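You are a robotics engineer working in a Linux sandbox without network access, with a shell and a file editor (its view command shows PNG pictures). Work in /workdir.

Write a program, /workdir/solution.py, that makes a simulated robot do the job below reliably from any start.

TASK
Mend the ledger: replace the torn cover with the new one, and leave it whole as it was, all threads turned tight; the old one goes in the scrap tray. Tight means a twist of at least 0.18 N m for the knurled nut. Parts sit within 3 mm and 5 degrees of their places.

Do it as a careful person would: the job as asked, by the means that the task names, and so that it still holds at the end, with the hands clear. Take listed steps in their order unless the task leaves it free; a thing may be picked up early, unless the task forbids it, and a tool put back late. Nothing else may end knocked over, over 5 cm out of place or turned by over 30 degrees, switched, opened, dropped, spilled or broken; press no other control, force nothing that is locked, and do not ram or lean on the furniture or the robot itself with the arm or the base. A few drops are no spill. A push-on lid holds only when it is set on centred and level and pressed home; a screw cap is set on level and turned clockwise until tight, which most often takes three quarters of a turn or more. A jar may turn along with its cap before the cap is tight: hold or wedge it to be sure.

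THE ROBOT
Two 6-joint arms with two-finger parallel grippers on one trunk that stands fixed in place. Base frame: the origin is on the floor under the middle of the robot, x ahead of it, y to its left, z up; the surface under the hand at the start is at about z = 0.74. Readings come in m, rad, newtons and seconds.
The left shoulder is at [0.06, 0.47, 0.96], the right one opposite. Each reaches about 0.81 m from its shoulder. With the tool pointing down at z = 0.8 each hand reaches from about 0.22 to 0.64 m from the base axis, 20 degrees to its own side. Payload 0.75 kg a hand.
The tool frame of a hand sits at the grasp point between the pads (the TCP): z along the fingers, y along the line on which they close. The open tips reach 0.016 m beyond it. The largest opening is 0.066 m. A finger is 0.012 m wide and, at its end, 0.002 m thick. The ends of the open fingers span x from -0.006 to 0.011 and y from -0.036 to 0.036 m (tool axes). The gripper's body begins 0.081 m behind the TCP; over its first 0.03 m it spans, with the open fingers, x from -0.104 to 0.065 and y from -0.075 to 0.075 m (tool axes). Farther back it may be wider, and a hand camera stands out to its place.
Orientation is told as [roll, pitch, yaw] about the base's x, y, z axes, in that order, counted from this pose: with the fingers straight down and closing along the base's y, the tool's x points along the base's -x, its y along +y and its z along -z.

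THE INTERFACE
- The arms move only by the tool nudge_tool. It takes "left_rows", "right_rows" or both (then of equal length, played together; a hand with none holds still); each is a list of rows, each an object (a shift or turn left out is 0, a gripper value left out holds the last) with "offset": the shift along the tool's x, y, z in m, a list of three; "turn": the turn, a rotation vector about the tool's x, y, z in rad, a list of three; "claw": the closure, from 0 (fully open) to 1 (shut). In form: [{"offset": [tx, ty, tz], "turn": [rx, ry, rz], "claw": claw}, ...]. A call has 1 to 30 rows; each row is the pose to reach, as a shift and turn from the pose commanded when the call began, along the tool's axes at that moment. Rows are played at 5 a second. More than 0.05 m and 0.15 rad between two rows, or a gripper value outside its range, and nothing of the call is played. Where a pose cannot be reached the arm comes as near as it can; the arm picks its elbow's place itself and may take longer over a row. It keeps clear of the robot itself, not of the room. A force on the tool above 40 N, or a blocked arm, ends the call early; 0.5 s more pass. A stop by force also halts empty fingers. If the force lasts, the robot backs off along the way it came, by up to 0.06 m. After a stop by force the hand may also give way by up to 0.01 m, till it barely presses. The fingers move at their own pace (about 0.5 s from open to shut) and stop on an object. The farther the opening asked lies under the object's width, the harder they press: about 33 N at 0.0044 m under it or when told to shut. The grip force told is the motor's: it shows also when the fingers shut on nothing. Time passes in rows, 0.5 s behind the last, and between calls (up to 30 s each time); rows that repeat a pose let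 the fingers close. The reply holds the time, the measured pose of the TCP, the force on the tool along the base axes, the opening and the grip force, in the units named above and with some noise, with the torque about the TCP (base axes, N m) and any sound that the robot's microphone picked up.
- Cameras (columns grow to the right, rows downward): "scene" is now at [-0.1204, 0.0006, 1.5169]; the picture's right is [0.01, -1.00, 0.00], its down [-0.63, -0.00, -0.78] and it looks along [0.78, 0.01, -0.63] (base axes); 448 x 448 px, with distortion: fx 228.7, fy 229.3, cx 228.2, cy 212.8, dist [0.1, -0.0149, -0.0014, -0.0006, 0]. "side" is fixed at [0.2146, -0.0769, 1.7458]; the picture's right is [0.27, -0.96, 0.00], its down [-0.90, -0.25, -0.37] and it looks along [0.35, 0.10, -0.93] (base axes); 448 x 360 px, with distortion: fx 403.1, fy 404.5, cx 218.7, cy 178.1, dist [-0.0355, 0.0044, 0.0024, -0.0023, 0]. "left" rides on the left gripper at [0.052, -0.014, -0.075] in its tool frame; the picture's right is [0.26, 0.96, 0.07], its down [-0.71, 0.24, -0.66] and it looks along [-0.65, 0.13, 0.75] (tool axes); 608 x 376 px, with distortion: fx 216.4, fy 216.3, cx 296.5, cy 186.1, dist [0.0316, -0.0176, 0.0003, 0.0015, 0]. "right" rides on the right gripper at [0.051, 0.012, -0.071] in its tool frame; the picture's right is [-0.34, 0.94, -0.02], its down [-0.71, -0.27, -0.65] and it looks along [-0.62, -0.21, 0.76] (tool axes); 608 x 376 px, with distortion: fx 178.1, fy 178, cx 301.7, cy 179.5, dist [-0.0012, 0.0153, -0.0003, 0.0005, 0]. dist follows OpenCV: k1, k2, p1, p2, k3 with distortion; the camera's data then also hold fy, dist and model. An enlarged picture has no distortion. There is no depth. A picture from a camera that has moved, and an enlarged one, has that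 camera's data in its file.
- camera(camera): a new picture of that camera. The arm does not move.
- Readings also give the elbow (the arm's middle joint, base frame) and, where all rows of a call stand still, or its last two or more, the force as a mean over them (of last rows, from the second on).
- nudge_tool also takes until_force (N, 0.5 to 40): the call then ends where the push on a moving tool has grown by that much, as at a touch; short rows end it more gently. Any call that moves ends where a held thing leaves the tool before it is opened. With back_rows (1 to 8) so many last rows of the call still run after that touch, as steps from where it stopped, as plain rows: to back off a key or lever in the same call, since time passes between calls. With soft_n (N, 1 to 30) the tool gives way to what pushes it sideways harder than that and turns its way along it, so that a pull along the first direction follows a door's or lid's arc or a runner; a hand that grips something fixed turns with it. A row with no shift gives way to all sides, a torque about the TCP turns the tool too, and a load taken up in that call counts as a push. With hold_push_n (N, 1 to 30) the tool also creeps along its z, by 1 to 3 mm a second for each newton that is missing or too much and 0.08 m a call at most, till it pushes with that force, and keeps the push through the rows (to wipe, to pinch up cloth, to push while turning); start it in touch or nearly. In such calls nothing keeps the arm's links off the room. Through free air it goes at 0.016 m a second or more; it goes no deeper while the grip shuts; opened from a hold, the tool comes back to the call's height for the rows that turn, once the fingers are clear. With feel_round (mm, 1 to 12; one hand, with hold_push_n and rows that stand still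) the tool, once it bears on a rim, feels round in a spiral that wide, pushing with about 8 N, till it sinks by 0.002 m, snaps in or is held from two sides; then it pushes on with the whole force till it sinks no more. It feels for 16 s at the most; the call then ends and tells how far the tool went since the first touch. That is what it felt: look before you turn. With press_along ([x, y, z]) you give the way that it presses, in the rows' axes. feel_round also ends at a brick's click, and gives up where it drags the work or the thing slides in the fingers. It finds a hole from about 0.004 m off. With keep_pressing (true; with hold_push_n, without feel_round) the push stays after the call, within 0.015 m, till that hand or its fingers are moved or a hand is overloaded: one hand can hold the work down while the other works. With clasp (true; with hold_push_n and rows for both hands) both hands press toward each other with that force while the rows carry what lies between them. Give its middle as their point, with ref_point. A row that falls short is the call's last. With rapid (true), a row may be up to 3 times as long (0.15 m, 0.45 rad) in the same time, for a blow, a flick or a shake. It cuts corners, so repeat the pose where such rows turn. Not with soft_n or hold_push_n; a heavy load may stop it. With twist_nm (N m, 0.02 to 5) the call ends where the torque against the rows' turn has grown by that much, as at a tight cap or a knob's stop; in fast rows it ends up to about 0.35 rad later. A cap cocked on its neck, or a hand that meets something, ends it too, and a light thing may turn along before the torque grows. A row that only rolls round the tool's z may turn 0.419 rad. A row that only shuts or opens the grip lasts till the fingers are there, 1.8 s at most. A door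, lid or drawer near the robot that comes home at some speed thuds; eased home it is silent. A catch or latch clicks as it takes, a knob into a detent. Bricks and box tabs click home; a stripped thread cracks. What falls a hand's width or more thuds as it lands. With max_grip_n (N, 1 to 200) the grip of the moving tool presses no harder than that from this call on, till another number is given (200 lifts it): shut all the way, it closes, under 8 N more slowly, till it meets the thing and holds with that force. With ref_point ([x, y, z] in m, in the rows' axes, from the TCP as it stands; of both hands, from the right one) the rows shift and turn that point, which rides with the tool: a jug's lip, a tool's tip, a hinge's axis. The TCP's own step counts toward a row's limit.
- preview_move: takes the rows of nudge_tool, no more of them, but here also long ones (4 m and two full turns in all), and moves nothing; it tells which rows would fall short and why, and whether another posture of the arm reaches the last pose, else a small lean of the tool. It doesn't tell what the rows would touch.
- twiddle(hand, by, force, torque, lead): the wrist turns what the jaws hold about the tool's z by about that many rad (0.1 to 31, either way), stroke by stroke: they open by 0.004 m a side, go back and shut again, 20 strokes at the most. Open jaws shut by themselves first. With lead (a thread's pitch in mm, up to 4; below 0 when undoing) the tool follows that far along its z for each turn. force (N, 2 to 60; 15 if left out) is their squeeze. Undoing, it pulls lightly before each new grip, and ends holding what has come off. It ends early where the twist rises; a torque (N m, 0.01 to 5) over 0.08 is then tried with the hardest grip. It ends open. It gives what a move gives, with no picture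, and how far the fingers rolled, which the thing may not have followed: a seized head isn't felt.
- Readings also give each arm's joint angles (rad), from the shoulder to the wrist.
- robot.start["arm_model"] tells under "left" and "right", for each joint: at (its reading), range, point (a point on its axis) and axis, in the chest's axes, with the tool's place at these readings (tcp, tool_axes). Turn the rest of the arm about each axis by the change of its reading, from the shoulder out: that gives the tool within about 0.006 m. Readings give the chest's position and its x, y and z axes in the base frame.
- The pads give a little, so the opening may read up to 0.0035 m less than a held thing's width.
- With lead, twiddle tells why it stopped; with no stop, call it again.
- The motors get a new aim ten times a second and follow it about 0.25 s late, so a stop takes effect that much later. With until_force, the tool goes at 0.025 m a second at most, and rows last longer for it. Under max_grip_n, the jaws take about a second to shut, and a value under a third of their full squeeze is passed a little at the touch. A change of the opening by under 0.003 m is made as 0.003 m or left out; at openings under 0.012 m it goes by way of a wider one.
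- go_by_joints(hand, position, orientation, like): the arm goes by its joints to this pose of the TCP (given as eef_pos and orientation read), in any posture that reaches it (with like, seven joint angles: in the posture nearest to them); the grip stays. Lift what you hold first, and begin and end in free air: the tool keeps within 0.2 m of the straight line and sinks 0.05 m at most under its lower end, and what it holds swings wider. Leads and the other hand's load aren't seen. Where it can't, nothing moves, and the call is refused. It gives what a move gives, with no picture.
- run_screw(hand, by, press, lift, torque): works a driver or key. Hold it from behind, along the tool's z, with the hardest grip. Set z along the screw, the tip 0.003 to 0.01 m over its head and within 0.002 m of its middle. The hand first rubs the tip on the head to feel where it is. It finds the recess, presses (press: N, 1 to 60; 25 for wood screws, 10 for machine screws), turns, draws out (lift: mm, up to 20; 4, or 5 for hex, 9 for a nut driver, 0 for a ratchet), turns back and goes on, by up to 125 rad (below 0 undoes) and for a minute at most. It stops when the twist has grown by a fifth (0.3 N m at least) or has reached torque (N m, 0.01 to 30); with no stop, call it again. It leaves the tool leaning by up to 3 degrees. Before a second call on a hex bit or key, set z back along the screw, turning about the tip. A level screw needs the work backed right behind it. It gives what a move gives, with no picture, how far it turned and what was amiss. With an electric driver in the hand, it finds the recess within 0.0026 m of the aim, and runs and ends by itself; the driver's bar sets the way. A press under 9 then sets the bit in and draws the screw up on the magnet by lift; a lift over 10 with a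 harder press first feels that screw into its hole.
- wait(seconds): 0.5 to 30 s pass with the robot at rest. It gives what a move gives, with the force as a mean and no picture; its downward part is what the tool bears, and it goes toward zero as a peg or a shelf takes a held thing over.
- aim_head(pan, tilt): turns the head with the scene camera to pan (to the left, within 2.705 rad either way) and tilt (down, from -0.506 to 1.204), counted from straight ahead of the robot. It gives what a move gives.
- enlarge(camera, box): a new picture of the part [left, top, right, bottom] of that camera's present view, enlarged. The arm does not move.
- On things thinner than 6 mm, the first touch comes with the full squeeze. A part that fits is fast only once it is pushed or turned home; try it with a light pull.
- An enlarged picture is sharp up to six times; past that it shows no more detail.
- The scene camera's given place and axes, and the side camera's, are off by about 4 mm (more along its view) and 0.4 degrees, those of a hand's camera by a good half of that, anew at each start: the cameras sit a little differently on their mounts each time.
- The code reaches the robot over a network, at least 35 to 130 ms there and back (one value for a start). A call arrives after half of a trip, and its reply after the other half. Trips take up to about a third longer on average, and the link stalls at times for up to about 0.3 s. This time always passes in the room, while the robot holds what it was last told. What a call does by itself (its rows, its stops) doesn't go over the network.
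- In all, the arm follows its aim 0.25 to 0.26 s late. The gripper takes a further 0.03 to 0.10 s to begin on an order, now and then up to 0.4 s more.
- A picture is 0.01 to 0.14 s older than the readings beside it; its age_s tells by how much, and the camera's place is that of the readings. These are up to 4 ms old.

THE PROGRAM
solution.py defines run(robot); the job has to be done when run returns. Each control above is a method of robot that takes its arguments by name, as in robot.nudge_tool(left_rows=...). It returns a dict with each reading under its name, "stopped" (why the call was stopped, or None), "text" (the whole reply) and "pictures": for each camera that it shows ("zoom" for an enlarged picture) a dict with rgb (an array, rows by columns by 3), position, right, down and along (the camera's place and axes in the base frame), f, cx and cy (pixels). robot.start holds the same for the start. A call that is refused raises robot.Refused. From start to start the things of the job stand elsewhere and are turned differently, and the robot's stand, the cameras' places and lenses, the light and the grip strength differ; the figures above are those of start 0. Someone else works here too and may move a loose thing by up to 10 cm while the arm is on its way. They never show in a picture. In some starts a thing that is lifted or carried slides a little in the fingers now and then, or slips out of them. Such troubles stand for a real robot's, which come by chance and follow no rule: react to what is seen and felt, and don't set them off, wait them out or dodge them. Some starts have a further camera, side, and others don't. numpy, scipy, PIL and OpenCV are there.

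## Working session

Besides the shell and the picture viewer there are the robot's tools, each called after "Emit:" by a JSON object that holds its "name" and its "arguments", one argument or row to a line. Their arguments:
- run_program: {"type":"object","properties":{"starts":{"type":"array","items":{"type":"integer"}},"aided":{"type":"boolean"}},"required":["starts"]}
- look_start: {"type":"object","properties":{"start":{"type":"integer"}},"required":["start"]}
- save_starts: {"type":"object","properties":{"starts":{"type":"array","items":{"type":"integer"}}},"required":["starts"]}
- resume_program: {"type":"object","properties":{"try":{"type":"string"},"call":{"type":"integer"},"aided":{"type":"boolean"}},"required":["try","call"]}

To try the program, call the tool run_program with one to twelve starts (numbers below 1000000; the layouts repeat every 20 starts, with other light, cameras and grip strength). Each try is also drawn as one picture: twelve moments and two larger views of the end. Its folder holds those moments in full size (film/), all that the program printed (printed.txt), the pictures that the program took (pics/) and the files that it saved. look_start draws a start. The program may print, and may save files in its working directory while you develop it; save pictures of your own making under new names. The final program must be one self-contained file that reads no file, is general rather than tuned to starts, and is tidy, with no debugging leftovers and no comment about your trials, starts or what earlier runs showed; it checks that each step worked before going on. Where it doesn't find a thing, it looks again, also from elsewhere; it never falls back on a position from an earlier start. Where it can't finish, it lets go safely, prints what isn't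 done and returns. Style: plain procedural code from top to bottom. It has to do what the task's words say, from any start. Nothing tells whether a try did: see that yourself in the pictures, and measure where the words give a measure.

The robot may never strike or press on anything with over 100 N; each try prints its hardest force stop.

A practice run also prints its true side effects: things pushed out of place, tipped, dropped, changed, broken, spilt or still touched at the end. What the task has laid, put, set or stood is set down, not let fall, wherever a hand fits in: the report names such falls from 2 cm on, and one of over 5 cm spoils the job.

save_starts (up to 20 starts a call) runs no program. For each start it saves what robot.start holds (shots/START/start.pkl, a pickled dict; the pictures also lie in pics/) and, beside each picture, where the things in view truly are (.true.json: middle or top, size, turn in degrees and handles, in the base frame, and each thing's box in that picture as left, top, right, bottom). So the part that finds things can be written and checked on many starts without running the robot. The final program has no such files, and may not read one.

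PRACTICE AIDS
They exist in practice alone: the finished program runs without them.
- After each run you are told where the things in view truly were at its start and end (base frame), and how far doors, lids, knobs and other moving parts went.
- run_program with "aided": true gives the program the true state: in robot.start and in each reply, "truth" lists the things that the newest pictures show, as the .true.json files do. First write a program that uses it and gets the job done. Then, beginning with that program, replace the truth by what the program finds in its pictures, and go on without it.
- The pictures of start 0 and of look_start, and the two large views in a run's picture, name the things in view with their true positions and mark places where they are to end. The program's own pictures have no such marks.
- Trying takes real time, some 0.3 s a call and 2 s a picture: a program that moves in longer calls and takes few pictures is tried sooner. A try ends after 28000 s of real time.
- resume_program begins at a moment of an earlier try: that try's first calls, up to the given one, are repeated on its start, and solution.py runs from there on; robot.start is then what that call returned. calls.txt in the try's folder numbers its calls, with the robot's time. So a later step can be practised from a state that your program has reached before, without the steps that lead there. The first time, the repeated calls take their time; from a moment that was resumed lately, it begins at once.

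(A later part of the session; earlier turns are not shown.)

```bash
cd /workdir/dev; cat src/f_find.py src/g_calibrate.py src/i_room.py
```

```text
# ---------------------------------------------------------------- finding things

CELL = 0.004
MAP_CORNER = np.array([0.16, -0.72])
MAP_SHAPE = (180, 360)
table = {"height": 0.74, "scene fix": np.eye(4)}
whole_views = {}


def corners_of(names, places=place):
    return np.vstack([carry(places[name], corners * size[name]) for name in names for corners, _, _ in SHAPES[name]])


def snap(robot, camera, points=None):
    """A new view from a camera; given some points, enlarged around those."""
    if points is None:
        picture = robot.camera(camera=camera)["pictures"][camera]
    else:
        whole = whole_views[camera]
        pose = None if camera == "scene" else camera_pose(camera, {**whole, "read": read_pose(camera)}, flaws[camera])
        spots, frame = pixels(whole, points, pose), np.array(whole["clear"].shape[::-1])
        half = frame * np.clip((0.58 * np.ptp(spots, axis=0) / frame).max() + 0.01, 1 / 12, 1 / 2)
        middle = np.clip((spots.min(0) + spots.max(0)) / 2, half, frame - half)
        box = [int(edge) for edge in np.r_[middle - half, middle + half]]
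        picture = robot.enlarge(camera=camera, box=box)["pictures"]["zoom"]
    if camera == "scene":
        view = view_of(picture)
        view["pose"] = table["scene fix"] @ view["pose"]
    else:
        view = hand_view(camera, picture)
    if points is None:
        whole_views[camera] = view
    return view


def paint(image, ring, value):
    cells = (shadow(ring, table["view"]["pose"][:3, 3], table["height"]) - MAP_CORNER) / CELL
    cv2.fillConvexPoly(image, np.rint(cells[:, ::-1]).astype(np.int32), value)


def survey(robot):
    """Join two scene pictures into a view straight down, and map its colours against the bare table's."""
    whole = snap(robot, "scene")
    eye = whole["pose"][:3, 3]
    cells = (np.stack(np.indices(np.multiply(MAP_SHAPE, 2)), -1) - 0.5) * CELL / 2 + MAP_CORNER
    points = np.dstack([cells, np.full(cells.shape[:2], table["height"])])
    colours = sample(whole["tone"], pixels(whole, points))
    x, y = cells[..., 0] - 0.5, cells[..., 1]
    middle = (abs(x) < 0.14) & (abs(y) < 0.55)
    for side in (y < 0, y >= 0):
        view = snap(robot, "scene", points[middle & side])
        spots = pixels(view, points)
        sharp, inside = sample(view["tone"], spots), side & (sample(view["clear"], spots) > 0.99)
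        colours[inside] = sharp[inside] + np.median((colours - sharp)[inside & middle], 0)
    focal = 2 * (eye[2] - table["height"]) / CELL
    cy, cx = 2 * (eye[:2] - MAP_CORNER) / CELL + 0.5
    view = view_of({"rgb": np.exp(colours) - 15, "position": eye, "right": (0, 1, 0), "down": (1, 0, 0),
                    "along": -UP, "f": focal, "cx": cx, "cy": cy})
    terms = np.dstack([x ** 0, x, y, x * y, y * y])
    shade = np.median(colours[middle], 0)
    for limit in (0.3, 0.2, 0.12):
        bare = middle & (norm(colours - shade) < limit)
        shade = terms @ np.linalg.lstsq(terms[bare], colours[bare], rcond=None)[0]
    colours = cv2.resize(np.float32(colours - shade), MAP_SHAPE[::-1])
    bare = bare_table(colours, middle[::2, ::2])
    top = cv2.fillConvexPoly(np.zeros_like(bare), cv2.convexHull(cv2.findNonZero(bare)), 1)
    table.update(view=view, map=colours, bare=bare, top=cv2.dilate(top, np.ones((3, 3))))


def bare_table(colours, middle):
    """The wide, smooth patches of the table's own colour."""
    soft = cv2.blur(colours, (3, 3))
    light = soft.mean(-1)
    smooth = norm(cv2.morphologyEx(soft, cv2.MORPH_GRADIENT, np.ones((3, 3)))) < 0.2
    plain = np.uint8(smooth & (norm(soft - light[..., None]) < 0.18) & (abs(light + 0.08) < 0.3))
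    _, patches, stats, _ = cv2.connectedComponentsWithStats(cv2.erode(plain, np.ones((3, 3))))
    wide = [k for k in np.unique(patches[middle]) if k and stats[k, cv2.CC_STAT_AREA] > 150
            and norm(np.median(soft[patches == k], 0)) < 0.25]
    return cv2.dilate(np.uint8(np.isin(patches, wide)), np.ones((5, 5)))


def likely_poses(layout, above):
    """Where on the map the edges of a set of things show best, leaving out what the things above hide."""
    view, home = table["view"], np.array([0.5, 0.0])
    shown = np.ones(MAP_SHAPE, np.float32)
    for _, ring, _, _ in outlines({name: place[name] for name in above}, view["pose"][:3, 3]):
        paint(shown, ring, 0)
    shown = cv2.erode(shown, np.ones((3, 3)))
    votes, found = {}, []
    for yaw in np.arange(0, 2 * np.pi, np.pi / 36):
        places = {name: at(*home, table["height"]) @ about(z=yaw) @ pose for name, pose in layout.items()}
        edges = expected_edges(view, layout, places)
        cells = np.rint((home - shadow(edges["point"], view["pose"][:3, 3], table["height"])) / CELL).astype(int)
        score = np.zeros(MAP_SHAPE, np.float32)
        for cell, normal, wanted, weight in zip(cells, edges["normal"], edges["change"], edges["weight"]):
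            across = np.rint(1.3 * normal[::-1]).astype(int)
            key = (*across, *wanted)
            if key not in votes:
                change = np.roll(table["map"], -across, (0, 1)) - np.roll(table["map"], across, (0, 1))
                votes[key] = (cv2.blur(cv2.dilate(likeness(change, wanted), np.ones((3, 3))), (3, 3)) - 0.4) * shown
            score += np.roll(votes[key], cell, (0, 1)) * np.float32(weight ** 0.5)
        middle = corners_of(layout, places)[:8, :2].mean(0)
        score *= np.roll(table["top"], np.rint((home - middle) / CELL).astype(int), (0, 1))
        peaks = np.argwhere((score == cv2.dilate(score, np.ones((11, 11)))) & (score > 0.01 * len(cells)))
        found += [(score[tuple(cell)] / len(cells), *(MAP_CORNER + cell * CELL), yaw) for cell in peaks]
    poses = []
    for _, x, y, yaw in sorted(found, reverse=True)[:200]:
        if all(norm(pose[:2, 3] - (x, y)) + 0.1 * abs(wrap(yaw - yaw_of(pose))) > 0.035 for pose in poses):
            poses.append(at(x, y, table["height"]) @ about(z=yaw))
    return poses[:20]


def hue_error(names, places):
    """How far the map's hues are from those that these things would show."""
    model = np.zeros(MAP_SHAPE + (4,), np.float32)
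    for name, ring, colour, _ in outlines(places, table["view"]["pose"][:3, 3]):
        paint(model, ring, [*(colour - tone(GREY)).tolist(), float(name in names)])
    error = (model[..., :3] - table["map"])[model[..., 3] > 0]
    return norm(error - error.mean(1, keepdims=True)).mean() if len(error) else 1.0


def close_view(robot, name, pose):
    """An enlarged scene picture of a thing, without what the tray's walls hide of it."""
    view = snap(robot, "scene", carry(pose, block(-0.135, 0.135, -0.11, 0.11, 0, 0.05) + SHAPES[name][0][0].mean(0)))
    if name == "torn" and "tray" in place:
        spots = pixels(view, corners_of(["tray"])).astype(np.int32)
        for wall in ([0, 1, 3, 2], [4, 5, 7, 6], [0, 1, 5, 4], [2, 3, 7, 6]):
            cv2.fillConvexPoly(view["clear"], spots[wall], 0)
        view["clear"] = cv2.erode(view["clear"], np.ones((9, 9)))
    return view


def search(robot, layout, above=(), rise=0.004, lean=0.015, stretches=()):
    """Find a rigid set of things anywhere on the surveyed table, and confirm it close up."""
    names, known = list(layout), place.get(next(iter(layout)))
    twin = place.get({"torn": "new", "new": "torn"}.get(names[0]))

    def refined(view, pose, doubt, yaw=0.0, extent=1.0):
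        places = {name: pose @ inv(layout[names[0]]) @ layout[name] for name in names}
        middle = at(*corners_of(names[:1], places)[:8].mean(0)[:2], pose[2, 3]) @ about(z=yaw_of(pose))
        places = {name: middle @ about(z=yaw) @ inv(middle) @ places[name] for name in names}
        sight = np.eye(4)
        sight[:3, 2] = view["pose"][:3, 3] - middle[:3, 3]
        ways = freedom(middle, (doubt, doubt, 0), (lean, lean, 8 * doubt), stretches) + freedom(sight, (0, 0, rise))
        places, share, count = fit([view], names, np.multiply(ways, extent), {**place, **places})
        found, hue = places[names[0]], hue_error(names, places)
        turned = known is not None and known[:3, 0] @ found[:3, 0] < -0.2
        mistaken = twin is not None and norm(twin[:3, 3] - found[:3, 3]) < 0.03
        wrong = turned or mistaken or count < 8 or hue > 0.5
        return {"merit": (share - 0.2 - hue) * np.sqrt(count) - 10 * wrong, "places": places, "view": view,
                "share": share * (not wrong), "pose": found}

    def ranked(tries):
        return sorted(tries, key=lambda entry: -entry["merit"])

    def candidates():
        if known is not None:
            yield at(*known[:2, 3], min(known[2, 3], table["height"] + rise)) @ about(z=yaw_of(known))
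        poses = likely_poses(layout, above)
        tries = [refined(table["view"], pose, 0.008) for pose in poses]
        tries += [refined(table["view"], pose, 0.004) for pose in poses[:6]]
        yield from (entry["pose"] for entry in ranked(tries)[:3])

    best = {"merit": -np.inf, "share": 0}
    for pose in candidates():
        view = close_view(robot, names[0], pose)
        tries = [refined(view, pose, doubt, yaw) for doubt in (0.002, 0.005) for yaw in (0, np.pi)]
        for extent in (0.6, 0.3):
            tries.append(refined(view, ranked(tries)[0]["pose"], 0.003, extent=extent))
        best = ranked([best] + tries)[0]
        if best["share"] > 0.72:
            break
    if best["share"] < 0.52:
        return None
    accept(best["places"])
    return best["view"]


def on_ledger(name):
    """The pose of a part of the whole ledger in the ledger's frame."""
    scale = size["ledger"][0]
    if name in ("torn", "new"):
        return at(z=scale * BLOCK_TOP)
    if name == "ledger":
        return at()
    return at(scale * POST_X[int(name[-1])], 0, scale * (BLOCK_TOP + SPINE_TOP))

# ---------------------------------------------------------------- getting ready

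book = ["ledger", "torn", "nut0", "nut1"]

# Hand poses round a thing: outward, sideways, up, and then the turns about these axes.
VANTAGES = [(-0.02, 0, 0.15, 0, 0.2, 0), (0.02, 0, 0.08, 0, 0, 1.3), (0, -0.08, 0.09, -0.35, 0, 0.4),
            (-0.04, 0, 0.07, 0, -0.3, 0), (0, 0.08, 0.09, 0.35, 0, -0.4), (0.02, 0, 0.07, 0, 0, -1.3),
            (0.02, 0, 0.11, 0, 0, -2.6), (-0.02, 0, 0.09, 0, 0.35, 0), (-0.1, 0, 0.17, 0, 0.1, 0),
            (-0.02, 0.08, 0.11, -0.3, 0.15, -0.4), (-0.02, -0.08, 0.11, 0.3, 0.15, 0.4)]


def reach_of(hand, points):
    """How far points lie from a shoulder, seen from above."""
    return norm((points - carry(pose_of(flaws[hand][:3], flaws[hand][3:6]), SHOULDER[hand]))[..., :2])


def overreach(hand, pose):
    """How far the wrist would lie beyond the arm's easy reach."""
    return norm(wrist_from_shoulder(hand, inv(pose_of(flaws[hand][:3], flaws[hand][3:6])) @ pose)) - 0.585


def within_reach(hand, pose):
    inward = -unit(wrist_from_shoulder(hand, pose) * (1, 1, 0))
    return pose_of(1.1 * max(overreach(hand, pose), 0) * inward) @ pose


def steady_view(robot, hand):
    act(robot.wait, seconds=0.5)
    return snap(robot, hand)


def calibrate(robot, hand, spot, groups):
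    """Look at the things from many sides to learn how the arm's readings are off."""
    names = list(dict.fromkeys(name for members, _ in groups for name in members))
    middle = within_reach(hand, facing(hand, spot)) @ DOWN @ at(x=-0.03)
    views = []
    for x, y, z, roll, pitch, yaw in VANTAGES:
        travel(robot, hand, within_reach(hand, middle @ at(x, y, z) @ about(roll, pitch) @ about(z=yaw) @ DOWN))
        views.append(steady_view(robot, hand))
    flaws[hand] = np.zeros(len(FLAW_SPREAD))
    for shift, turn in ((0.008, 0.045), (0.002, 0.008)):
        for view in views:
            view["pose"] = camera_pose(hand, view, flaws[hand])
        seen = [sight for sight in (sightings(view, names, shift, turn) for view in views) if sight]
        if len(seen) < 7:
            return False
        misses = solve_flaws(hand, seen, groups)
    return sum(miss < 0.7 for miss in misses) >= 8


def find(robot, layout, above=(), **doubts):
    """Search the table for things, and again with the head turned if they don't show."""
    for pan in (None, -0.3, 0.3, 0.0):
        if pan is not None:
            act(robot.aim_head, pan=pan, tilt=0.9)
            survey(robot)
        view = search(robot, layout, above, **doubts)
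        if view:
            return view
    raise Trouble(f"can't find the {LABELS[next(iter(layout))]}")


def overview(robot):
    """Take the empty hands out of the scene camera's way and survey the table."""
    for hand in SHOULDER:
        if hand not in held:
            park(robot, hand)
    act(robot.aim_head, pan=0, tilt=0.9)
    survey(robot)


def ready_right(robot):
    """Find the ledger and the new cover, their size and the table's height, and calibrate the right arm."""
    place.clear()
    size.update({name: np.ones(3) for name in size})
    overview(robot)
    view = find(robot, {name: on_ledger(name) for name in book}, rise=0, stretches=[(0.04, 0.04, 0.04)])
    size["new"] = size["ledger"]
    find(robot, {"new": at()}, book, lean=0)
    both, before = book + ["new"], place["ledger"]
    groups = [(book, freedom(place["ledger"], (0.002, 0.002, 0.002), (0.01, 0.01, 0.005))),
              (["new"], freedom(place["new"], (0.003, 0.003, 0.003), (0, 0, 0.005))),
              (both, freedom(place["ledger"], stretches=[(0.012, 0.012, 0.012)]))]
    if not calibrate(robot, "right", carry(before, (0, 0, 0.06)), groups):
        raise Trouble("the right hand's pictures don't agree with each other")
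    size.update(dict.fromkeys(["post0", "post1", "tip0", "tip1"], size["ledger"]))
    table["height"] = place["new"][2, 3]
    table["home"] = on_table(place["ledger"])
    seen, _, _ = fit([view], book, freedom(place["ledger"], (0.005, 0.003, 0.007)), place)
    table["scene fix"] = place["ledger"] @ inv(seen["ledger"]) @ table["scene fix"]
    return True


def ready_left(robot):
    """Find the scrap tray and calibrate the left arm over it."""
    overview(robot)
    stretches = [(0.04, 0, 0), (0, 0.04, 0)]
    find(robot, {"tray": at()}, book + ["new"], rise=0, lean=0, stretches=stretches)
    groups = [(["tray"], freedom(place["tray"], (0.003, 0.003, 0.001), (0, 0, 0.01), np.divide(stretches, 4))),
              (book, freedom(place["ledger"], (0, 0, 0.0001)))]
    if not calibrate(robot, "left", carry(place["tray"], (0, 0, 0.07)) - (0, 0.05, 0), groups):
        raise Trouble("the left hand's pictures don't agree with each other")
    return True


def find_ledger(robot):
    find(robot, {name: on_ledger(name) for name in book}, rise=0.001, lean=0.01)
    place.update({name: on_table(place["ledger"]) @ on_ledger(name) for name in book})


def find_tray(robot):
    known = size["tray"]
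    find(robot, {"tray": at()}, book, rise=0, lean=0, stretches=[(0.01, 0, 0), (0, 0.01, 0)])
    size["tray"] = known


def find_cover(robot, name):
    """Find a loose cover, whatever it lies on; tells whether that is the bare table."""
    find(robot, {name: at(z=0.02)}, rise=0.02, lean=0.06)
    flat = place[name][2, 3] < table["height"] + 0.012 and tilt_of(place[name]) < 0.06
    if flat:
        place[name] = on_table(place[name])
    return flat


def support_of(point, eye):
    """The height of the topmost thing on which a nut would lie that shows on this sight line."""
    height = table["height"]
    for name in {"ledger", "torn", "new"} & set(place):
        for corners, _, _ in SHAPES[name]:
            corners = carry(place[name], corners * size[name])
            top = corners[:, 2].max()
            spot = shadow(point, eye, top + NUT_TOP / 2)
            if cv2.pointPolygonTest(cv2.convexHull(np.float32(corners[:, :2])), spot.tolist(), False) > 0:
                height = max(height, top)
    return height


def brass_spots():
    """The nut-sized spots on the map that are yellower than what is round them, and by how much."""
    yellow = cv2.blur(table["map"] @ np.float32([0, 1.2, -1]), (5, 5))
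    around = [np.roll(yellow, step, (0, 1)) for step in np.rint(drum(8, 0, 0)[::4, :2]).astype(int)]
    excess = yellow - np.maximum(np.sort(around, 0)[-3], 0)
    peaks = np.argwhere((excess == cv2.dilate(excess, np.ones((7, 7)))) & (excess > 0.25) & (table["top"] > 0))
    return [(np.r_[MAP_CORNER + CELL * cell, table["height"]], excess[tuple(cell)]) for cell in peaks]


def find_nut(name):
    """Find a loose nut, most likely near where it was last. It may have dropped back on its post."""
    eye, post = table["view"]["pose"][:3, 3], name.replace("nut", "tip")
    other = place["nut1" if name == "nut0" else "nut0"] @ at(z=NUT_TOP / 2)
    found = []
    for point, excess in brass_spots():
        height = support_of(point, eye)
        spot = shadow(point, eye, height + NUT_TOP / 2)
        if norm(shadow(point, eye, other[2, 3]) - other[:2, 3]) > 0.018:
            found.append((np.log(excess) - 3 * norm(spot - place[name][:2, 3]), at(*spot, height)))
    if not found:
        raise Trouble(f"can't find the {LABELS[name]}")
    place[name] = max(found, key=lambda entry: entry[0])[1]
    if post in book and norm(place[name][:2, 3] - place[post][:2, 3]) < 0.009:
        place[name] = place.pop(post) @ at(z=THREAD_START)
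        book[book.index(post)] = name


# ---------------------------------------------------------------- room on the table

FINGER_ROOM = 0.062


def footprint(name, pose):
    """Points spread over a thing's underside."""
    corners = SHAPES[name][0][0] * size[name]
    xs, ys, _ = np.linspace(corners.min(0), corners.max(0), 2 + int(np.ptp(corners) / 0.022)).T
    return carry(pose, [(x, y, 0) for x in xs for y in ys])


def gap_to(name, pose, points):
    """How far points lie from a thing's footprint; below zero inside it."""
    corners = SHAPES[name][0][0][:, :2] * size[name][:2]
    local = (points[..., :2] - pose[:2, 3]) @ level(pose)[:2, :2]
    beyond = np.maximum(corners.min(0) - local, local - corners.max(0))
    return norm(np.maximum(beyond, 0)) + np.minimum(beyond.max(-1), 0)


def map_room():
    """Map how far each spot is from the table's edge and from foreign things, and from these alone."""
    known = np.zeros(MAP_SHAPE, np.uint8)
    for _, ring, _, _ in outlines(place, table["view"]["pose"][:3, 3]):
        paint(known, ring, 1)
    free = cv2.morphologyEx(table["bare"] | cv2.dilate(known, np.ones((9, 9))), cv2.MORPH_CLOSE, np.ones((5, 5)))
    before = np.uint8(np.cumsum(table["top"], 0) < 4)
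    table["room"] = CELL * cv2.distanceTransform(free & table["top"], cv2.DIST_L2, 5)
    table["headroom"] = CELL * cv2.distanceTransform(free | before, cv2.DIST_L2, 5)


def mapped(key, points):
    cells = np.clip(np.rint((points[..., :2] - MAP_CORNER) / CELL), 0, np.subtract(MAP_SHAPE, 1)).astype(int)
    return table[key][cells[..., 0], cells[..., 1]]


def on_table(pose):
    return at(z=table["height"] - pose[2, 3]) @ level(pose)


def free_pose(hand, name, others, reach):
    """The nearest pose at which a thing lies on the table, within reach and at given gaps from the others."""
    middle = footprint(name, at()).mean(0)
    handles = [(x * size[name][0] * (name == "ledger"), 0, 0) for x in POST_X]
    steps = 0.03 * np.sinh(np.linspace(-3, 3, 51))
    shifts = np.stack(np.meshgrid(steps, steps, 0), -1).reshape(-1, 1, 3)
    found = []
    for yaw in np.linspace(-0.42, 0.42, 13):
        pose = on_table(place[name]) @ at(*middle) @ about(z=yaw) @ at(*-middle)
        body, grips = footprint(name, pose) + shifts, carry(pose, handles) + shifts
        margins = [mapped("room", body.mean(1, keepdims=True)) - 0.06 - middle[1] * (name != "ledger") / 2,
                   mapped("headroom", body) - 0.01, mapped("headroom", grips) - 0.1,
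                   reach - reach_of(hand, grips), reach_of(hand, grips) - 0.25]
        for other, there, gap in others:
            margins += [gap_to(other, there, body) - gap, gap_to(other, there, grips) - FINGER_ROOM - 0.006]
        lack = np.maximum(-np.transpose([margin.min(1) for margin in margins]), 0)
        cost = 30 * norm(lack) + np.hypot(norm(shifts[:, 0]), 0.1 * yaw)
        found.append((cost.min(), at(*shifts[cost.argmin(), 0]) @ pose))
    return min(found, key=lambda entry: entry[0])[1]


def neighbours(name, gap=0.025):
    return [(other, place[other], 0.05 if other.startswith("nut") else gap) for other in place if other != name]


def lay_aside(robot, hand, gap=0.025):
    """Set what a hand holds down on the nearest free spot."""
    name, in_hand = held[hand]
    spot = free_pose(hand, name, neighbours(name, gap), 0.53)
    pose = nut_over(spot[:3, 3]) if name.startswith("nut") else holding_at(hand, spot)
    pose = at(z=table["height"] - corners_of([name], {name: pose @ in_hand})[:, 2].min()) @ pose
    move_over(robot, hand, at(z=0.02) @ pose)
    touch_down(robot, hand, pose)
    let_go(robot, hand, NUT_OPENING)
    place[name] = on_table(place[name])
```

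```bash
cd /workdir/dev; cat src/j_nuts.py src/k_covers.py src/l_job.py
```

```text
# ---------------------------------------------------------------- the nuts

STROKE = 2.85
LEAD = 0.001
TIGHT = 0.2
TIP = {"nut0": "tip0", "nut1": "tip1"}
undone = {"nut0": 0, "nut1": 0}


def note_off(name):
    """Count a nut as a loose thing, and its post's tip as part of the ledger."""
    if name in book:
        book[book.index(name)] = TIP[name]
        place[TIP[name]] = place["ledger"] @ on_ledger(name)


def note_on(name):
    book[book.index(TIP[name])] = name
    del place[TIP[name]]


def grip_spot(name):
    return place[name][:3, 3] + NUT_GRIP * UP


def reach_nut(robot, name):
    """Bring the open fingers down round a nut."""
    set_opening(robot, "right", NUT_OPENING)
    move_over(robot, "right", facing("right", grip_spot(name) + 0.035 * UP))
    if name in book:
        look(robot, "right", book)
    see_brass(robot, name, 0.004)
    pose = facing("right", grip_spot(name))
    glide(robot, "right", at(z=0.02) @ pose, at(z=0.003) @ pose, pace=0.008)
    settle(robot, "right", pose @ at(*-PADS), 0.0008)


def pick_nut(robot, name):
    reach_nut(robot, name)
    grip(robot, "right", name)


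def pick_fallen_nut(robot, name):
    """Grip a nut across its rim however it lies, leaning toward its top so that it can be turned upright."""
    middle = carry(place[name], NUT_MIDDLE)
    ahead = facing("right", middle) @ DOWN
    x, y, z = ahead[:3, :3].T @ place[name][:3, 2]
    ahead = ahead @ about(z=np.clip(np.arctan2(y, x), -2.9, 2.9) if z > -0.95 else 2.0)
    for lean in np.linspace(min(tilt_of(place[name]), 0.5), 0, 6):
        pose = ahead @ about(y=lean) @ DOWN @ at(*-PADS) @ at(z=-0.0115)
        if overreach("right", raised(pose @ at(z=-0.05))) < 0:
            break
    set_opening(robot, "right", NUT_OPENING)
    move_over(robot, "right", pose @ at(z=-0.05))
    glide(robot, "right", pose @ at(z=-0.025), pose @ at(z=-0.003), pace=0.008)
    settle(robot, "right", pose)
    grip(robot, "right", name)
    glide(robot, "right", raised(hand_pose("right"), 0.15), pace=0.008)
    travel(robot, "right", within_reach("right", facing("right", hand_pose("right")[:3, 3])))


def wind_up(robot, name, angle):
    """Turn the open fingers round a nut to an angle, and centre them on it."""
    if tilt_of(hand_pose("right") @ DOWN) > 0.08:
        reach_nut(robot, name)
    spin(robot, grip_spot(name), angle, width=NUT_OPENING, max_grip_n=200)
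    see_brass(robot, name)
    now = hand_pose("right")
    settle(robot, "right", at(*grip_spot(name) - carry(now, PADS)) @ now, 0.0013)


def thread_left(name):
    return place[name][2, 3] - (place["ledger"] @ on_ledger(name))[2, 3]


def advance(name, angle):
    """Reckon with a nut's way along its thread as it is turned on by an angle."""
    left = thread_left(name)
    place[name] = at(z=np.clip(-LEAD * angle / (2 * np.pi), -left, THREAD_START - left)) @ place[name]


def stroke(robot, name, way, anchor, **options):
    """Give a nut most of a turn, on (1) or off (-1), leaning toward the anchor so that the ledger doesn't wander."""
    wind_up(robot, name, -way * STROKE)
    advance(name, 2 * way * STROKE)
    pull = np.clip(0.3 * (anchor - grip_spot(name)), -0.001, 0.001) * (1, 1, 0)
    stopped = spin(robot, grip_spot(name) + pull, way * STROKE, width=0, **options)
    check_grip("right", name)
    return stopped


def is_fast(robot, name):
    """Try the gripped nut with a light pull, and ease off again if its thread holds it."""
    low = hand_pose("right")
    for _ in range(2):
        creep(robot, "right", at(z=0.008) @ low)
    check_grip("right", name)
    if miss_of("right", low)[2] < -0.0045:
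        return False
    creep(robot, "right", low)
    return True


def unscrew(robot, name):
    """Undo a nut and lift it off its post."""
    reach_nut(robot, name)
    anchor = grip_spot(name)
    for _ in range(12):
        stroke(robot, name, -1, anchor)
        undone[name] += 1
        if undone[name] >= 8:
            see_brass(robot, name, 0.002, 0.3)
            note_grip("right", name)
            if not is_fast(robot, name):
                note_off(name)
                glide(robot, "right", raised(hand_pose("right")), pace=0.008)
                spin(robot, place[name][:3, 3], 0)
                return
            del held["right"]
    raise Trouble(f"the {LABELS[name]} doesn't come off")


def take_nut_off(robot, name):
    """Undo a nut and lay it on the table, out of the way."""
    take_stock(robot)
    if draw_near(robot, name):
        return False
    if name in book:
        unscrew(robot, name)
    elif min(gap_to(other, place[other], place[name][:3, 3]) for other in ("ledger", "new")) < 0.025:
        pick_nut(robot, name)
    else:
        return True
    lay_aside(robot, "right")
    return False


def set_nut_on(robot, name):
    """Fetch a nut, gauge its height on the spine, set it over the plain tip of its post and start it."""
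    post = TIP[name]
    outlook = 0.058 * UP + 0.007 * unit((place[post][:3, 3] - SHOULDER["right"]) * (1, 1, 0))
    pick_nut(robot, name)
    for _ in range(5):
        move_over(robot, "right", nut_over(place[post][:3, 3] + outlook))
        see_brass(robot, post, 0.004)
        beside = place[post][:3, 3] - 0.4 * on_ledger(post)[0, 3] * place["ledger"][:3, 0]
        glide(robot, "right", nut_over(beside + 0.02 * UP))
        touch_down(robot, "right", nut_over(beside))
        place[name] = at(*place[name][:2, 3], beside[2])
        note_grip("right", name)
        glide(robot, "right", nut_over(beside + 0.02 * UP), nut_over(place[post][:3, 3] + outlook), pace=0.01)
        see_brass(robot, name, 0.002, 0.3)
        note_grip("right", name)
        see_brass(robot, post)
        seat = nut_over(place[post][:3, 3] + THREAD_START * UP)
        glide(robot, "right", at(z=0.03) @ seat, at(z=0.01) @ seat, pace=0.008)
        settle(robot, "right", at(z=0.008) @ seat)
        circle_down(robot, seat, 0.0045, 0.0015, 0.003)
        creep(robot, "right", at(z=-0.002) @ hand_pose("right"))
        if miss_of("right", seat)[2] > -0.003:
            follow(robot, "right", roll_path(place[name][:3, 3], 2.0, 0.12), push=-2 * UP)
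            if is_fast(robot, name):
                let_go(robot, "right", NUT_OPENING)
                place[name] = place[post] @ at(z=THREAD_START)
                note_on(name)
                return
    raise Trouble(f"the {LABELS[name]} doesn't go on its post")


def twist_after(robot, path):
    follow(robot, "right", path)
    return readings["right_moment"][2]


def tighten(robot, name):
    """One stroke in short steps with the hardest grip; tells whether the twist, less the wrist's drag, got tight."""
    wind_up(robot, name, -STROKE)
    drags = [twist_after(robot, [joints]) for joints in roll_path(grip_spot(name), 0.25 - STROKE, 0.06)]
    set_opening(robot, "right", 0)
    path, twists = roll_path(carry(hand_pose("right"), PADS), STROKE, 0.06), []
    while path:
        count = 3 if len(twists) > 2 and max(twists[-3:]) < 0.1 else 1
        twists.append(twist_after(robot, path[:count]) - np.mean(drags))
        check_grip("right", name)
        advance(name, 0.06 * count)
        del path[:count]
        if np.clip(np.subtract(twists[-8:], TIGHT), 0, 0.1).sum() > 0.15:
            let_go(robot, "right", NUT_OPENING)
            return True
        if twists[-1] < 0.08:
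            drags.append(readings["right_moment"][2])
    return False


def put_nut_on(robot, name):
    """Spin a nut most of the way on with a light grip, and tighten it."""
    take_stock(robot)
    if draw_near(robot, name):
        return False
    if name not in book:
        set_nut_on(robot, name)
        reach_nut(robot, name)
        anchor = grip_spot(name)
        for _ in range(4):
            if stroke(robot, name, 1, anchor, twist_nm=0.14, max_grip_n=14):
                break
    reach_nut(robot, name)
    for _ in range(8):
        if tighten(robot, name):
            see_brass(robot, name)
            if thread_left(name) > 0.002:
                raise Trouble(f"the {LABELS[name]} binds before it is down")
            return True
    raise Trouble(f"the {LABELS[name]} doesn't get tight")


# ---------------------------------------------------------------- the covers

PITCHES = (0.0, 0.15, 0.3, 0.5)
NUT_REACH = 0.555


def spine_grasp(hand, cover, back, pitch):
    """A hand's pose across a cover's spine, shifted and leaning back toward the end nearer to its shoulder."""
    turn = np.pi * (cover[:2, 0] @ (cover[:2, 3] - SHOULDER[hand][:2]) < 0)
    height = 0.005 + 0.016 * np.cos(pitch) + 0.009 * np.sin(pitch)
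    return cover @ about(z=turn) @ at(-back, 0, height) @ about(y=-pitch) @ DOWN


def least_pitch(hand, name, *poses):
    """The least lean at which a hand reaches the middle of a cover's spine in all these poses."""
    for pitch in PITCHES:
        if all(overreach(hand, raised(spine_grasp(hand, pose, 0, pitch))) < 0 for pose in poses):
            return pitch
    raise Trouble(f"the {LABELS[name]} is out of reach")


def easy_grasp(name):
    """The right hand's plainest grasp on a loose cover that is in reach and has room beside the ledger, or None."""
    grasps = [(back, pitch) for back in (0.0, 0.025, -0.025) for pitch in PITCHES]
    for grasp in sorted(grasps, key=lambda grasp: abs(grasp[0]) + 0.2 * grasp[1]):
        pose = spine_grasp("right", place[name], *grasp)
        if gap_to("ledger", place["ledger"], pose[:3, 3]) > FINGER_ROOM and overreach("right", raised(pose)) < 0:
            return grasp
    return None


def take_cover(robot, hand, name, back, pitch, **doubts):
    set_opening(robot, hand, SPINE_OPENING)
    move_over(robot, hand, spine_grasp(hand, place[name], back, pitch) @ at(z=-0.07))
    look(robot, hand, book if name in book else [name], **doubts)
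    pose = spine_grasp(hand, place[name], back, pitch)
    seen = place[name]
    glide(robot, hand, pose @ at(z=-0.03), pose @ at(z=-0.002), pace=0.008)
    settle(robot, hand, pose, 0.0015)
    grip(robot, hand, name)
    held[hand] = (name, inv(hand_pose(hand)) @ seen)


def see_cover_held(robot, hand):
    """See how a cover lies in the fingers."""
    name = held[hand][0]
    view = steady_view(robot, hand)
    for wider, needed in ((1, 0.42), (3, 0.5)):
        ways = freedom(hand_pose(hand) @ at(z=0.01), (0.003, 0.001, 0.002), (0.02, 0.04, 0.02))
        places, share, _ = fit([view], [name], np.multiply(ways, wider), place)
        if share > needed:
            accept(places)
            note_grip(hand, name)
            return
    raise Trouble(f"the {LABELS[name]} has shifted in the fingers")


def tipped(pose, angle):
    """The pose of a cover or of the ledger with its spine raised about the free edge."""
    width = 0.144 * size["ledger"][1]
    return pose @ at(y=width) @ about(x=-angle) @ at(y=-width)


def shift_ledger(robot, goal):
    """Drag the ledger to a pose by its cover's spine, which is eased off the table if both nuts hold it."""
    cover, ease = book[1], 0.06 * (book[2:] == ["nut0", "nut1"])
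    take_cover(robot, "right", cover, 0, least_pitch("right", "ledger", place[cover], goal @ on_ledger(cover)))
    first, last, down = (holding_at("right", pose @ on_ledger(cover)) for pose in
                         (tipped(on_table(place["ledger"]), ease), tipped(goal, ease), tipped(goal, ease / 6)))
    del held["right"]
    glide(robot, "right", first, pace=0.003, push=100 * ease * UP)
    glide(robot, "right", last, pace=0.004, push=100 * ease * UP + 2 * unit(last[:3, 3] - first[:3, 3]))
    glide(robot, "right", down, pace=0.003)
    let_go(robot, "right", SPINE_OPENING)


def draw_near(robot, nut):
    """Drag the ledger back if a nut's post has got beyond the right hand's reach; tells whether it had."""
    if reach_of("right", (place["ledger"] @ on_ledger(nut))[:3, 3]) < NUT_REACH + 0.012:
        return False
    others = [(name, pose, 0.005) for name, pose in place.items() if name not in book]
    shift_ledger(robot, free_pose("right", "ledger", others, NUT_REACH - 0.013))
    return True


def slide_new_cover(robot, grasp, kept_free):
    """Tip the new cover, so that what lies on it slides off, and draw it along the table to a free place."""
    goal = free_pose("right", "new", neighbours("new") + [("ledger", pose, 0.025) for pose in kept_free], 0.54)
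    take_cover(robot, "right", "new", *grasp)
    start = on_table(place["new"])
    path = [tipped(start, 0.2), tipped(between(start, goal, 0.3), 0.34), tipped(goal, 0.34), tipped(goal, 0.07)]
    glide(robot, "right", *(holding_at("right", at(z=-0.003) @ pose) for pose in path), pace=0.008)
    touch_down(robot, "right", holding_at("right", goal))
    let_go(robot, "right", SPINE_OPENING)


def make_room(robot):
    """Get the new cover clear of the ledger, and both within the right hand's reach."""
    take_stock(robot)
    map_room()
    tray = ("tray", place["tray"], 0.005)
    far = max(reach_of("right", place[nut][:3, 3]) for nut in book[2:]) > NUT_REACH
    goal = free_pose("right", "ledger", [tray], NUT_REACH - 0.013) if far else place["ledger"]
    body = footprint("new", place["new"])
    gaps = [gap_to("ledger", pose, body).min() for pose in (place["ledger"], goal)]
    grasp = easy_grasp("new")
    if grasp is None:
        fingers = ("tip0", place["new"], FINGER_ROOM + 0.002)
        shift_ledger(robot, free_pose("right", "ledger", [tray, fingers], 0.65))
    elif min(gaps) < 0.003 or grasp != (0, 0):
        beyond = [place["ledger"] @ at(x, 0.16) for x in (-0.2, 0, 0.2) if gaps[0] < 0]
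        slide_new_cover(robot, grasp, [goal] + beyond)
    elif far:
        shift_ledger(robot, goal)
    else:
        return True
    return False


def lift_cover(robot, hand, name, back, pitch):
    """Take a cover however it lies, lift it straight up and level it."""
    take_cover(robot, hand, name, back, pitch, rise=0.004, lean=0.02)
    glide(robot, hand, at(z=0.04) @ hand_pose(hand), pace=0.005)
    see_cover_held(robot, hand)
    glide(robot, hand, holding_at(hand, at(z=0.085) @ on_table(place[name])), pace=0.008)
    see_cover_held(robot, hand)


def hand_over(robot):
    """Pass the torn cover from the right hand to the left."""
    way = np.sign(-held["right"][1][0, 0])
    meeting = at(0.48, 0, table["height"] + 0.09) @ about(z=way * np.pi / 2)
    move_over(robot, "right", holding_at("right", meeting))
    see_cover_held(robot, "right")
    take_cover(robot, "left", "torn", 0.075, 0.5, rise=0.004, lean=0.02)
    let_go(robot, "right", SPINE_OPENING)
    glide(robot, "right", hand_pose("right") @ at(z=-0.07))
    park(robot, "right")


def lay_in_tray(robot):
    """Lay the torn cover from the left hand on the tray's floor, with room for a finger beside the spine."""
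    see_cover_held(robot, "left")
    tray = place["tray"]
    turn = about(z=np.pi * (held["left"][1][0, 0] * tray[:3, 0] @ (tray[:3, 3] - SHOULDER["left"]) > 0))
    spare = 0.218 * size["tray"][1] - 0.16 * size["torn"][1]
    inside = turn @ at(0, np.clip(0.036 - spare / 2, 0, spare / 2 - 0.007) - 0.064 * size["torn"][1], 0.004)
    move_over(robot, "left", holding_at("left", tray @ inside @ at(0.03, 0.11, 0.08)))
    look(robot, "left", ["tray"])
    see_cover_held(robot, "left")
    pose = holding_at("left", place["tray"] @ inside)
    glide(robot, "left", at(z=0.075) @ pose, at(z=0.045) @ pose, pace=0.012)
    touch_down(robot, "left", pose)
    let_go(robot, "left", opening("left") + 0.007)


def scrap_torn_cover(robot):
    """Take the torn cover off and lay it in the tray."""
    if "torn" in book:
        book[:] = ["ledger", "post0", "post1"]
        place.update(post0=place.pop("tip0"), post1=place.pop("tip1"))
    overview(robot)
    find_tray(robot)
    if not held:
        find_cover(robot, "torn")
        corners = footprint("torn", place["torn"])
        if gap_to("tray", place["tray"], corners).max() < 0.008 and corners[:, 2].max() < table["height"] + 0.025:
            return True
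        if overreach("right", raised(spine_grasp("right", place["torn"], 0.06, 0.5))) < 0:
            lift_cover(robot, "right", "torn", 0.06, 0.5)
        else:
            lift_cover(robot, "left", "torn", 0.04, least_pitch("left", "torn", place["torn"]))
    if "right" in held:
        hand_over(robot)
    lay_in_tray(robot)
    return False


def see_post(robot, post):
    move_over(robot, "right", facing("right", place[post][:3, 3] + 0.06 * UP))
    see_brass(robot, post, 0.005)
    return place[post][:3, 3]


def lower_new_cover(robot):
    """Lower the new cover over the two posts."""
    set_opening(robot, "right", FULL_OPENING)
    first, last = (see_post(robot, post) for post in ("post0", "post1"))
    bed = at(*(first + last) / 2 - SPINE_TOP * size["new"][0] * UP) @ about(z=np.arctan2(*(last - first)[1::-1]))
    place.update(ledger=bed @ inv(on_ledger("new")), post0=at(*first))
    take_cover(robot, "right", "new", 0, least_pitch("right", "new", place["new"], bed))
    for _ in range(4):
        move_over(robot, "right", holding_at("right", bed @ at(-0.04, 0.038, 0.045)))
        before = place["post0"][:3, 3]
        see_cover_held(robot, "right")
        see_brass(robot, "post0")
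        bed = at(*place["post0"][:3, 3] - before) @ bed
        seat = holding_at("right", bed)
        glide(robot, "right", at(z=0.04) @ seat, at(z=0.033) @ seat, pace=0.008)
        settle(robot, "right", at(z=0.031) @ seat)
        circle_down(robot, seat, 0.027, 0.0225, 0.003, 0.012)
        creep(robot, "right", at(z=-0.008) @ hand_pose("right"))
        if miss_of("right", seat)[2] > -0.018:
            break
    else:
        raise Trouble("the new cover doesn't go over the posts")
    touch_down(robot, "right", at(*-miss_of("right", seat)[:2]) @ seat)
    if miss_of("right", seat)[2] < -0.003:
        raise Trouble("the new cover sticks on the posts")
    let_go(robot, "right", SPINE_OPENING)


def fit_new_cover(robot):
    """Put the new cover on the ledger; if it lies on something, lay it on the table first."""
    overview(robot)
    if not find_cover(robot, "new"):
        lift_cover(robot, "right", "new", 0, least_pitch("right", "new", place["new"]))
        lay_aside(robot, "right")
        return False
    find_ledger(robot)
    lower_new_cover(robot)
    book[:] = ["ledger", "new", "tip0", "tip1"]
    del place["post0"], place["post1"]
    place.update({name: on_table(place["new"]) @ on_ledger(name) for name in book})
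    return True


# ---------------------------------------------------------------- the job

def take_stock(robot):
    """See afresh where the ledger, the tray and the parts that wait on the table are."""
    overview(robot)
    find_ledger(robot)
    find_tray(robot)
    if "new" not in book:
        find(robot, {"new": at()}, book, rise=0.001, lean=0)
        if gap_to("ledger", place["ledger"], footprint("new", place["new"])).min() < -0.004:
            place.update({name: tipped(place["ledger"], 0.024) @ on_ledger(name) for name in book})
    for name in ("nut0", "nut1"):
        if name not in book:
            find_nut(name)


def put_ledger_back(robot):
    """Return the ledger to where it lay, if the work has taken it away from there."""
    take_stock(robot)
    off = inv(table["home"] @ at(*COVER_MIDDLE)) @ place["ledger"] @ at(*COVER_MIDDLE)
    if norm(off[:2, 3]) < 0.025 and abs(yaw_of(off)) < 0.25:
        return True
    shift_ledger(robot, table["home"])
    return False


# Each step looks first, acts if need be, and tells whether its part of the job is done.
STEPS = [("finding the ledger and the new cover", ready_right), ("finding the scrap tray", ready_left),
         ("making room", make_room),
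         ("taking the first nut off", take_nut_off, "nut0"), ("taking the second nut off", take_nut_off, "nut1"),
         ("scrapping the torn cover", scrap_torn_cover), ("fitting the new cover", fit_new_cover),
         ("screwing the first nut tight", put_nut_on, "nut0"), ("screwing the second nut tight", put_nut_on, "nut1"),
         ("putting the ledger back in its place", put_ledger_back)]


def regain(robot, keep=None):
    """After a mishap, lay down what is still held, except for one thing, and draw the empty hands back."""
    for hand in SHOULDER:
        if hand in held and has_grip(hand, held[hand][0]):
            withdraw(robot, hand)
            travel(robot, hand, hand_pose(hand))
            if held[hand][0] == keep:
                continue
            lay_aside(robot, hand)
        let_go(robot, hand, SPINE_OPENING)
        if hand_pose(hand)[2, 3] < table["height"] + 0.15:
            glide(robot, hand, hand_pose(hand) @ at(z=-0.04), pace=0.01)
    return True


def attempt(robot, step, *arguments):
    try:
        return step(robot, *arguments)
    except (Trouble, robot.Refused) as trouble:
        print(f"Setback: {trouble}")
        return None


def run(robot):
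    readings.update(robot.start)
    for number, (_, step, *arguments) in enumerate(STEPS):
        for _ in range(12):
            done = attempt(robot, step, *arguments)
            if done:
                break
            if done is None and not attempt(robot, regain, "torn"):
                attempt(robot, regain, "torn")
        else:
            print("Not done: " + ", ".join(label for label, *_ in STEPS[number:]))
            break
    attempt(robot, regain)
    held.clear()
    attempt(robot, regain)
```

```bash
cd /workdir/dev; cat x8.py; cat mk.py; cat wrap.py; cat s.sh; ls /workdir/runs/033_start7; ls /workdir/runs/033_start7/film; tail -5 /workdir/runs/033_start7/calls.txt
```

```text
def tnut(name):
    t=min([t for t in TRUTH['t'] if t['name']=='knurled nut'],key=lambda t:norm(np.array(t['centre'])-place[name][:3,3])); return np.array(t['centre']),t['yaw'],t.get('tilt')
def shots(robot,name):
    set_opening(robot,'right',FULL_OPENING)
    c=carry(place[name],NUT_MIDDLE)
    for a in (-2.1,2.1,0):
        move_over(robot,'right',facing('right',c+.05*UP)@about(z=a)); act(robot.wait,seconds=.5)
        snap(robot,'right',c+block(-.035,.035,-.035,.035,0,0)); dbg('RES shot',c,*tnut(name))
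def put(robot,name,lean,yaw):
    in_hand=held['right'][1]; spot=free_pose('right',name,neighbours(name,.15),.5)[:3,3]
    pose=facing('right',spot)@about(z=yaw)@about(y=-lean); pose=at(*spot-(pose@in_hand)[:3,3])@pose
    pose = at(z=table["height"] - corners_of([name], {name: pose @ in_hand})[:, 2].min()) @ pose
    move_over(robot,'right',at(z=.02)@pose); touch_down(robot,'right',pose); dbg('RES down',np.degrees(tilt_of(place[name])),*tnut(name)); let_go(robot,'right',NUT_OPENING); withdraw(robot,'right')
def experiment(robot):
    name='nut0'; take_stock(robot); reach_nut(robot,name); off=carry(place[name],(0,0,.0075))-tnut(name)[0]; shots(robot,name)
    def truly(tilt):
        a=place[name][:3,2]; dbg('RES lies',*tnut(name)); place[name]=at(*tnut(name)[0]+off)@about(z=np.arctan2(a[1],a[0]))@about(y=np.radians(tnut(name)[2]))@at(z=-.0075)
    c=carry(place[name],NUT_MIDDLE); pose=facing('right',c)@about(y=-.75)@at(*-PADS)@at(z=-.0125)
    set_opening(robot,'right',NUT_OPENING); move_over(robot,'right',at(z=.03)@pose); glide(robot,'right',at(z=.003)@pose,pace=.008); settle(robot,'right',pose); grip(robot,'right',name)
    put(robot,name,.55,1.5); truly(90); shots(robot,name)
    c=carry(place[name],NUT_MIDDLE); place[name]=place[name]@at(*NUT_MIDDLE)@about(y=np.pi)@at(*-NUT_MIDDLE)
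    pick_fallen_nut(robot,name); lay_aside(robot,'right',.15); withdraw(robot,'right'); truly(180); shots(robot,name)
    pick_fallen_nut(robot,name); put(robot,name,.8,0); truly(90); shots(robot,name)
    pick_fallen_nut(robot,name); put(robot,name,.8,0); truly(0); shots(robot,name)
# mk.py [exp.py|-|final] [run start call]
import sys,glob,pickle
src=''.join(open(f).read() for f in sorted(glob.glob('/workdir/dev/src/*.py')))
a=sys.argv[1:] or ['-']
if a[0]!='final':
    res=None
    if len(a)>1:
        L=pickle.load(open(f'/workdir/runs/{int(a[1]):03d}_start{a[2]}/log.pkl','rb')); res='/workdir/dev/resume.pkl'
        pickle.dump(L[int(a[3])][3],open(res,'wb')); print(L[int(a[3])][0],L[int(a[3])][2].get('t'))
    src+=open('/workdir/dev/wrap.py').read()+f'RESUME={res!r}\nRESUME_N={int(a[3]) if res else 0}\n'
    if a[0]!='-': src+=open('/workdir/dev/'+a[0]).read()
compile(src,'s','exec')
open('/workdir/solution.py','w').write(src.rstrip()+'\n')

# ================= dev wrapper
import pickle as _pk, copy as _cp, traceback as _tb, time as _tm, os as _os, sys as _sys
np.set_printoptions(precision=4,suppress=True,linewidth=200)
LOG=[]; TRUTH={}
def dbg(*a):
    with open('dbg.txt','a') as f: print(len(LOG)-1,f"t{readings.get('t',0):.0f}",*a,file=f)
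def _state():
    G=globals()
    return _cp.deepcopy({k:G[k] for k in('place','size','flaws','command','book','held','undone') if k in G}|{'table':{k:v for k,v in table.items() if k in('height','scene fix','home')}})
class _Proxy:
    def __init__(s,r): s._r=r; s.start=r.start; s.Refused=r.Refused
    def __getattr__(s,n):
        def f(**kw):
            LOG[-1][3]=_state()
            r=getattr(s._r,n)(**kw)
            r['who']='>'.join(f.name for f in _tb.extract_stack() if f.name in _NAMES); LOG.append([n,kw,dict(r),None]); del r['who']
            if r.get('truth'): TRUTH['t']=r['truth']
            if r.get('stopped'): dbg('STOP',r['stopped'].replace('; the commanded pose is now the measured one','.')[11:])
            x={k:v for k,v in r.items() if not k.startswith(('left','right','chest','head','stop')) and k not in('text','pictures','truth','t','stopped')}
            if x and n not in('camera','enlarge'): dbg('EXTRA',x)
            return r
        return f
def _draw(view,names,places):
    im=np.clip(np.exp(view['tone'])-15,0,255).astype(np.uint8).copy()
    e=expected_edges(view,names,places)
    if len(e['point']):
        g,f=match_edges(view,e,3)
        for p,gg,ff in zip(pixels(view,e['point']),g/edge_noise(e),f):
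            cv2.circle(im,tuple((p*16).astype(int)),14,(0,255,0) if ff and abs(gg)<2.2 else (0,120,255) if ff else (255,0,255),-1,cv2.LINE_AA,4)
    return im
_fit=fit
def fit(views,names,ways,places):
    r=_fit(views,names,ways,places); who=_sys._getframe(1).f_code.co_name
    if who!='sightings' and views[0] is not table.get('view'):
        n=list(names)[0]; d=inv(places[n])@r[0][n]
        dbg('  fit',n+'+'*(len(names)>1),f'{r[1]:.2f} {r[2]:.0f} d',(d[:3,3]*1e3).round(1),np.degrees(turn_of(d)).round(1),'->',(r[0][n][:3,3]*1e3).round(1),round(np.degrees(yaw_of(r[0][n])),1),round(np.degrees(tilt_of(r[0][n])),1))
        _os.makedirs('fits',exist_ok=True); cv2.imwrite(f'fits/{len(LOG)-1:04d}_{n}.jpg',np.hstack([_draw(v,names,r[0]) for v in views])[...,::-1])
    return r
_solve=solve_flaws
def solve_flaws(hand,seen,groups):
    m=_solve(hand,seen,groups); dbg('cal',hand,np.round([s['share'] for s in seen],2),np.round(m,2),'\n    ',(flaws[hand]/FLAW_SPREAD).round(1),size['new'][0].round(4)); return m
def rshow(h,tag='',goal=None):
    r=readings; H=hand_pose(h)
    dbg(tag,(H[:3,3]*1e3).round(1),'' if goal is None else f'miss {(miss_of(h,goal)[:3]*1e3).round(1)} {np.degrees(miss_of(h,goal)[3:]).round(1)}','q6',r[h+'_joint angles'][6],'F',r[h+'_ft_force'],'M',r[h+'_moment'],'w',r[h+'_gripper_width'],r[h+'_grasp_force'])
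def tshow(robot,*names):
    robot.camera(camera='scene')
    dbg('    TRUE',*[f"{t['name'][:4]} {t.get('centre',t.get('top'))} {t['yaw']:.0f} {t.get('tilt')};" for t in TRUTH.get('t',[]) if t['name'] in names])
_NAMES={k for k,v in globals().items() if callable(v) and not k.startswith('_')}-{'run','act','play','follow'}
def _traced(f):
    def g(robot,*a,**k):
        dbg('STEP',f.__name__,*[x for x in a if isinstance(x,(int,str))],*[f'{(x[:2,3]*1e3).round()} {np.degrees(yaw_of(x)):.0f}' for x in a if isinstance(x,np.ndarray) and x.ndim==2],*[x for x in a if isinstance(x,tuple) and len(x)==2])
        return f(robot,*a,**k)
    return g
for _n in ('shift_ledger','slide_new_cover','tighten','tip_nut'):
    if _n in globals(): globals()[_n]=_traced(globals()[_n])
STEPS[:]=[(s[0],_traced(s[1]),*s[2:]) for s in STEPS]
Trouble.__init__=lambda s,m: dbg('TROUBLE',m,'>'.join(f.name for f in _tb.extract_stack() if f.name in _NAMES))
_run=globals().get('run')
def print(*a,**k):
    if 'file' in k or not str(a[0]).startswith('Setback'): __import__('builtins').print(*a,**k)
def run(robot):
    LOG.extend([['old',{},{},None] for _ in range(RESUME_N)]); LOG.append(['start',{},robot.start,None]); readings.update(robot.start); t0=_tm.time()
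    if RESUME:
        st=_pk.load(open(RESUME,'rb'))
        for k,v in st.items():
            g=globals()[k]
            if isinstance(g,list): g[:]=v
            else: g.update(v)
        for c in ('left','right','scene'): snap(_Proxy(robot),c)
    try: (globals().get('experiment') or _run)(_Proxy(robot))
    except Exception as e: dbg('EXC',repr(e),[(f.name,f.line[:60]) for f in _tb.extract_tb(e.__traceback__)[-4:]]); print(repr(e))
    dbg('END real',round(_tm.time()-t0),'cpu',round(_tm.process_time()))
    for e in LOG:
        for p in (e[2].get('pictures') or {}).values(): p['rgb']=cv2.imencode('.png',p['rgb'])[1]
    _pk.dump(LOG,open('log.pkl','wb'))
#!/bin/bash
# s.sh run [starts]: short summary
r=$(printf %03d $1); shift
for d in $(if [ $# = 0 ]; then ls -d /workdir/runs/${r}_*; else for s in $@; do echo /workdir/runs/${r}_start$s; done; fi); do echo -n "== ${d##*start}: "
grep -E 'STEP (shift|slide|tip_)|STOP|END|TROU|EXC' $d/dbg.txt | sed -E 's/ t[0-9]+ / /; s/STEP ([a-z]+).*/\1/; s/STOP row ([0-9]+) \(right hand\): the torque grew.*/tw\1/; s/STOP row ([0-9]+).*left the tool.*/lost\1/; s/STOP row.*force on.*/FORCE/; s/TROUBLE.*>([a-z_]+>[a-z_]+>[a-z_]+)$/T:\1/' | cut -c1-200 | tr '\n' '|'; echo; done
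calls.txt
dbg.txt
film
film.png
fits
log.pkl
pics
printed.txt
solution.py
00_476s.png
01_476s.png
02_478s.png
03_478s.png
04_478s.png
05_484s.png
06_484s.png
07_510s.png
08_510s.png
09_510s.png
10_534s.png
11_534s.png
389 527.0 s nudge_tool
390 529.0 s nudge_tool
391 531.0 s go_by_joints
392 532.6 s nudge_tool
393 534.4 s nudge_tool
```

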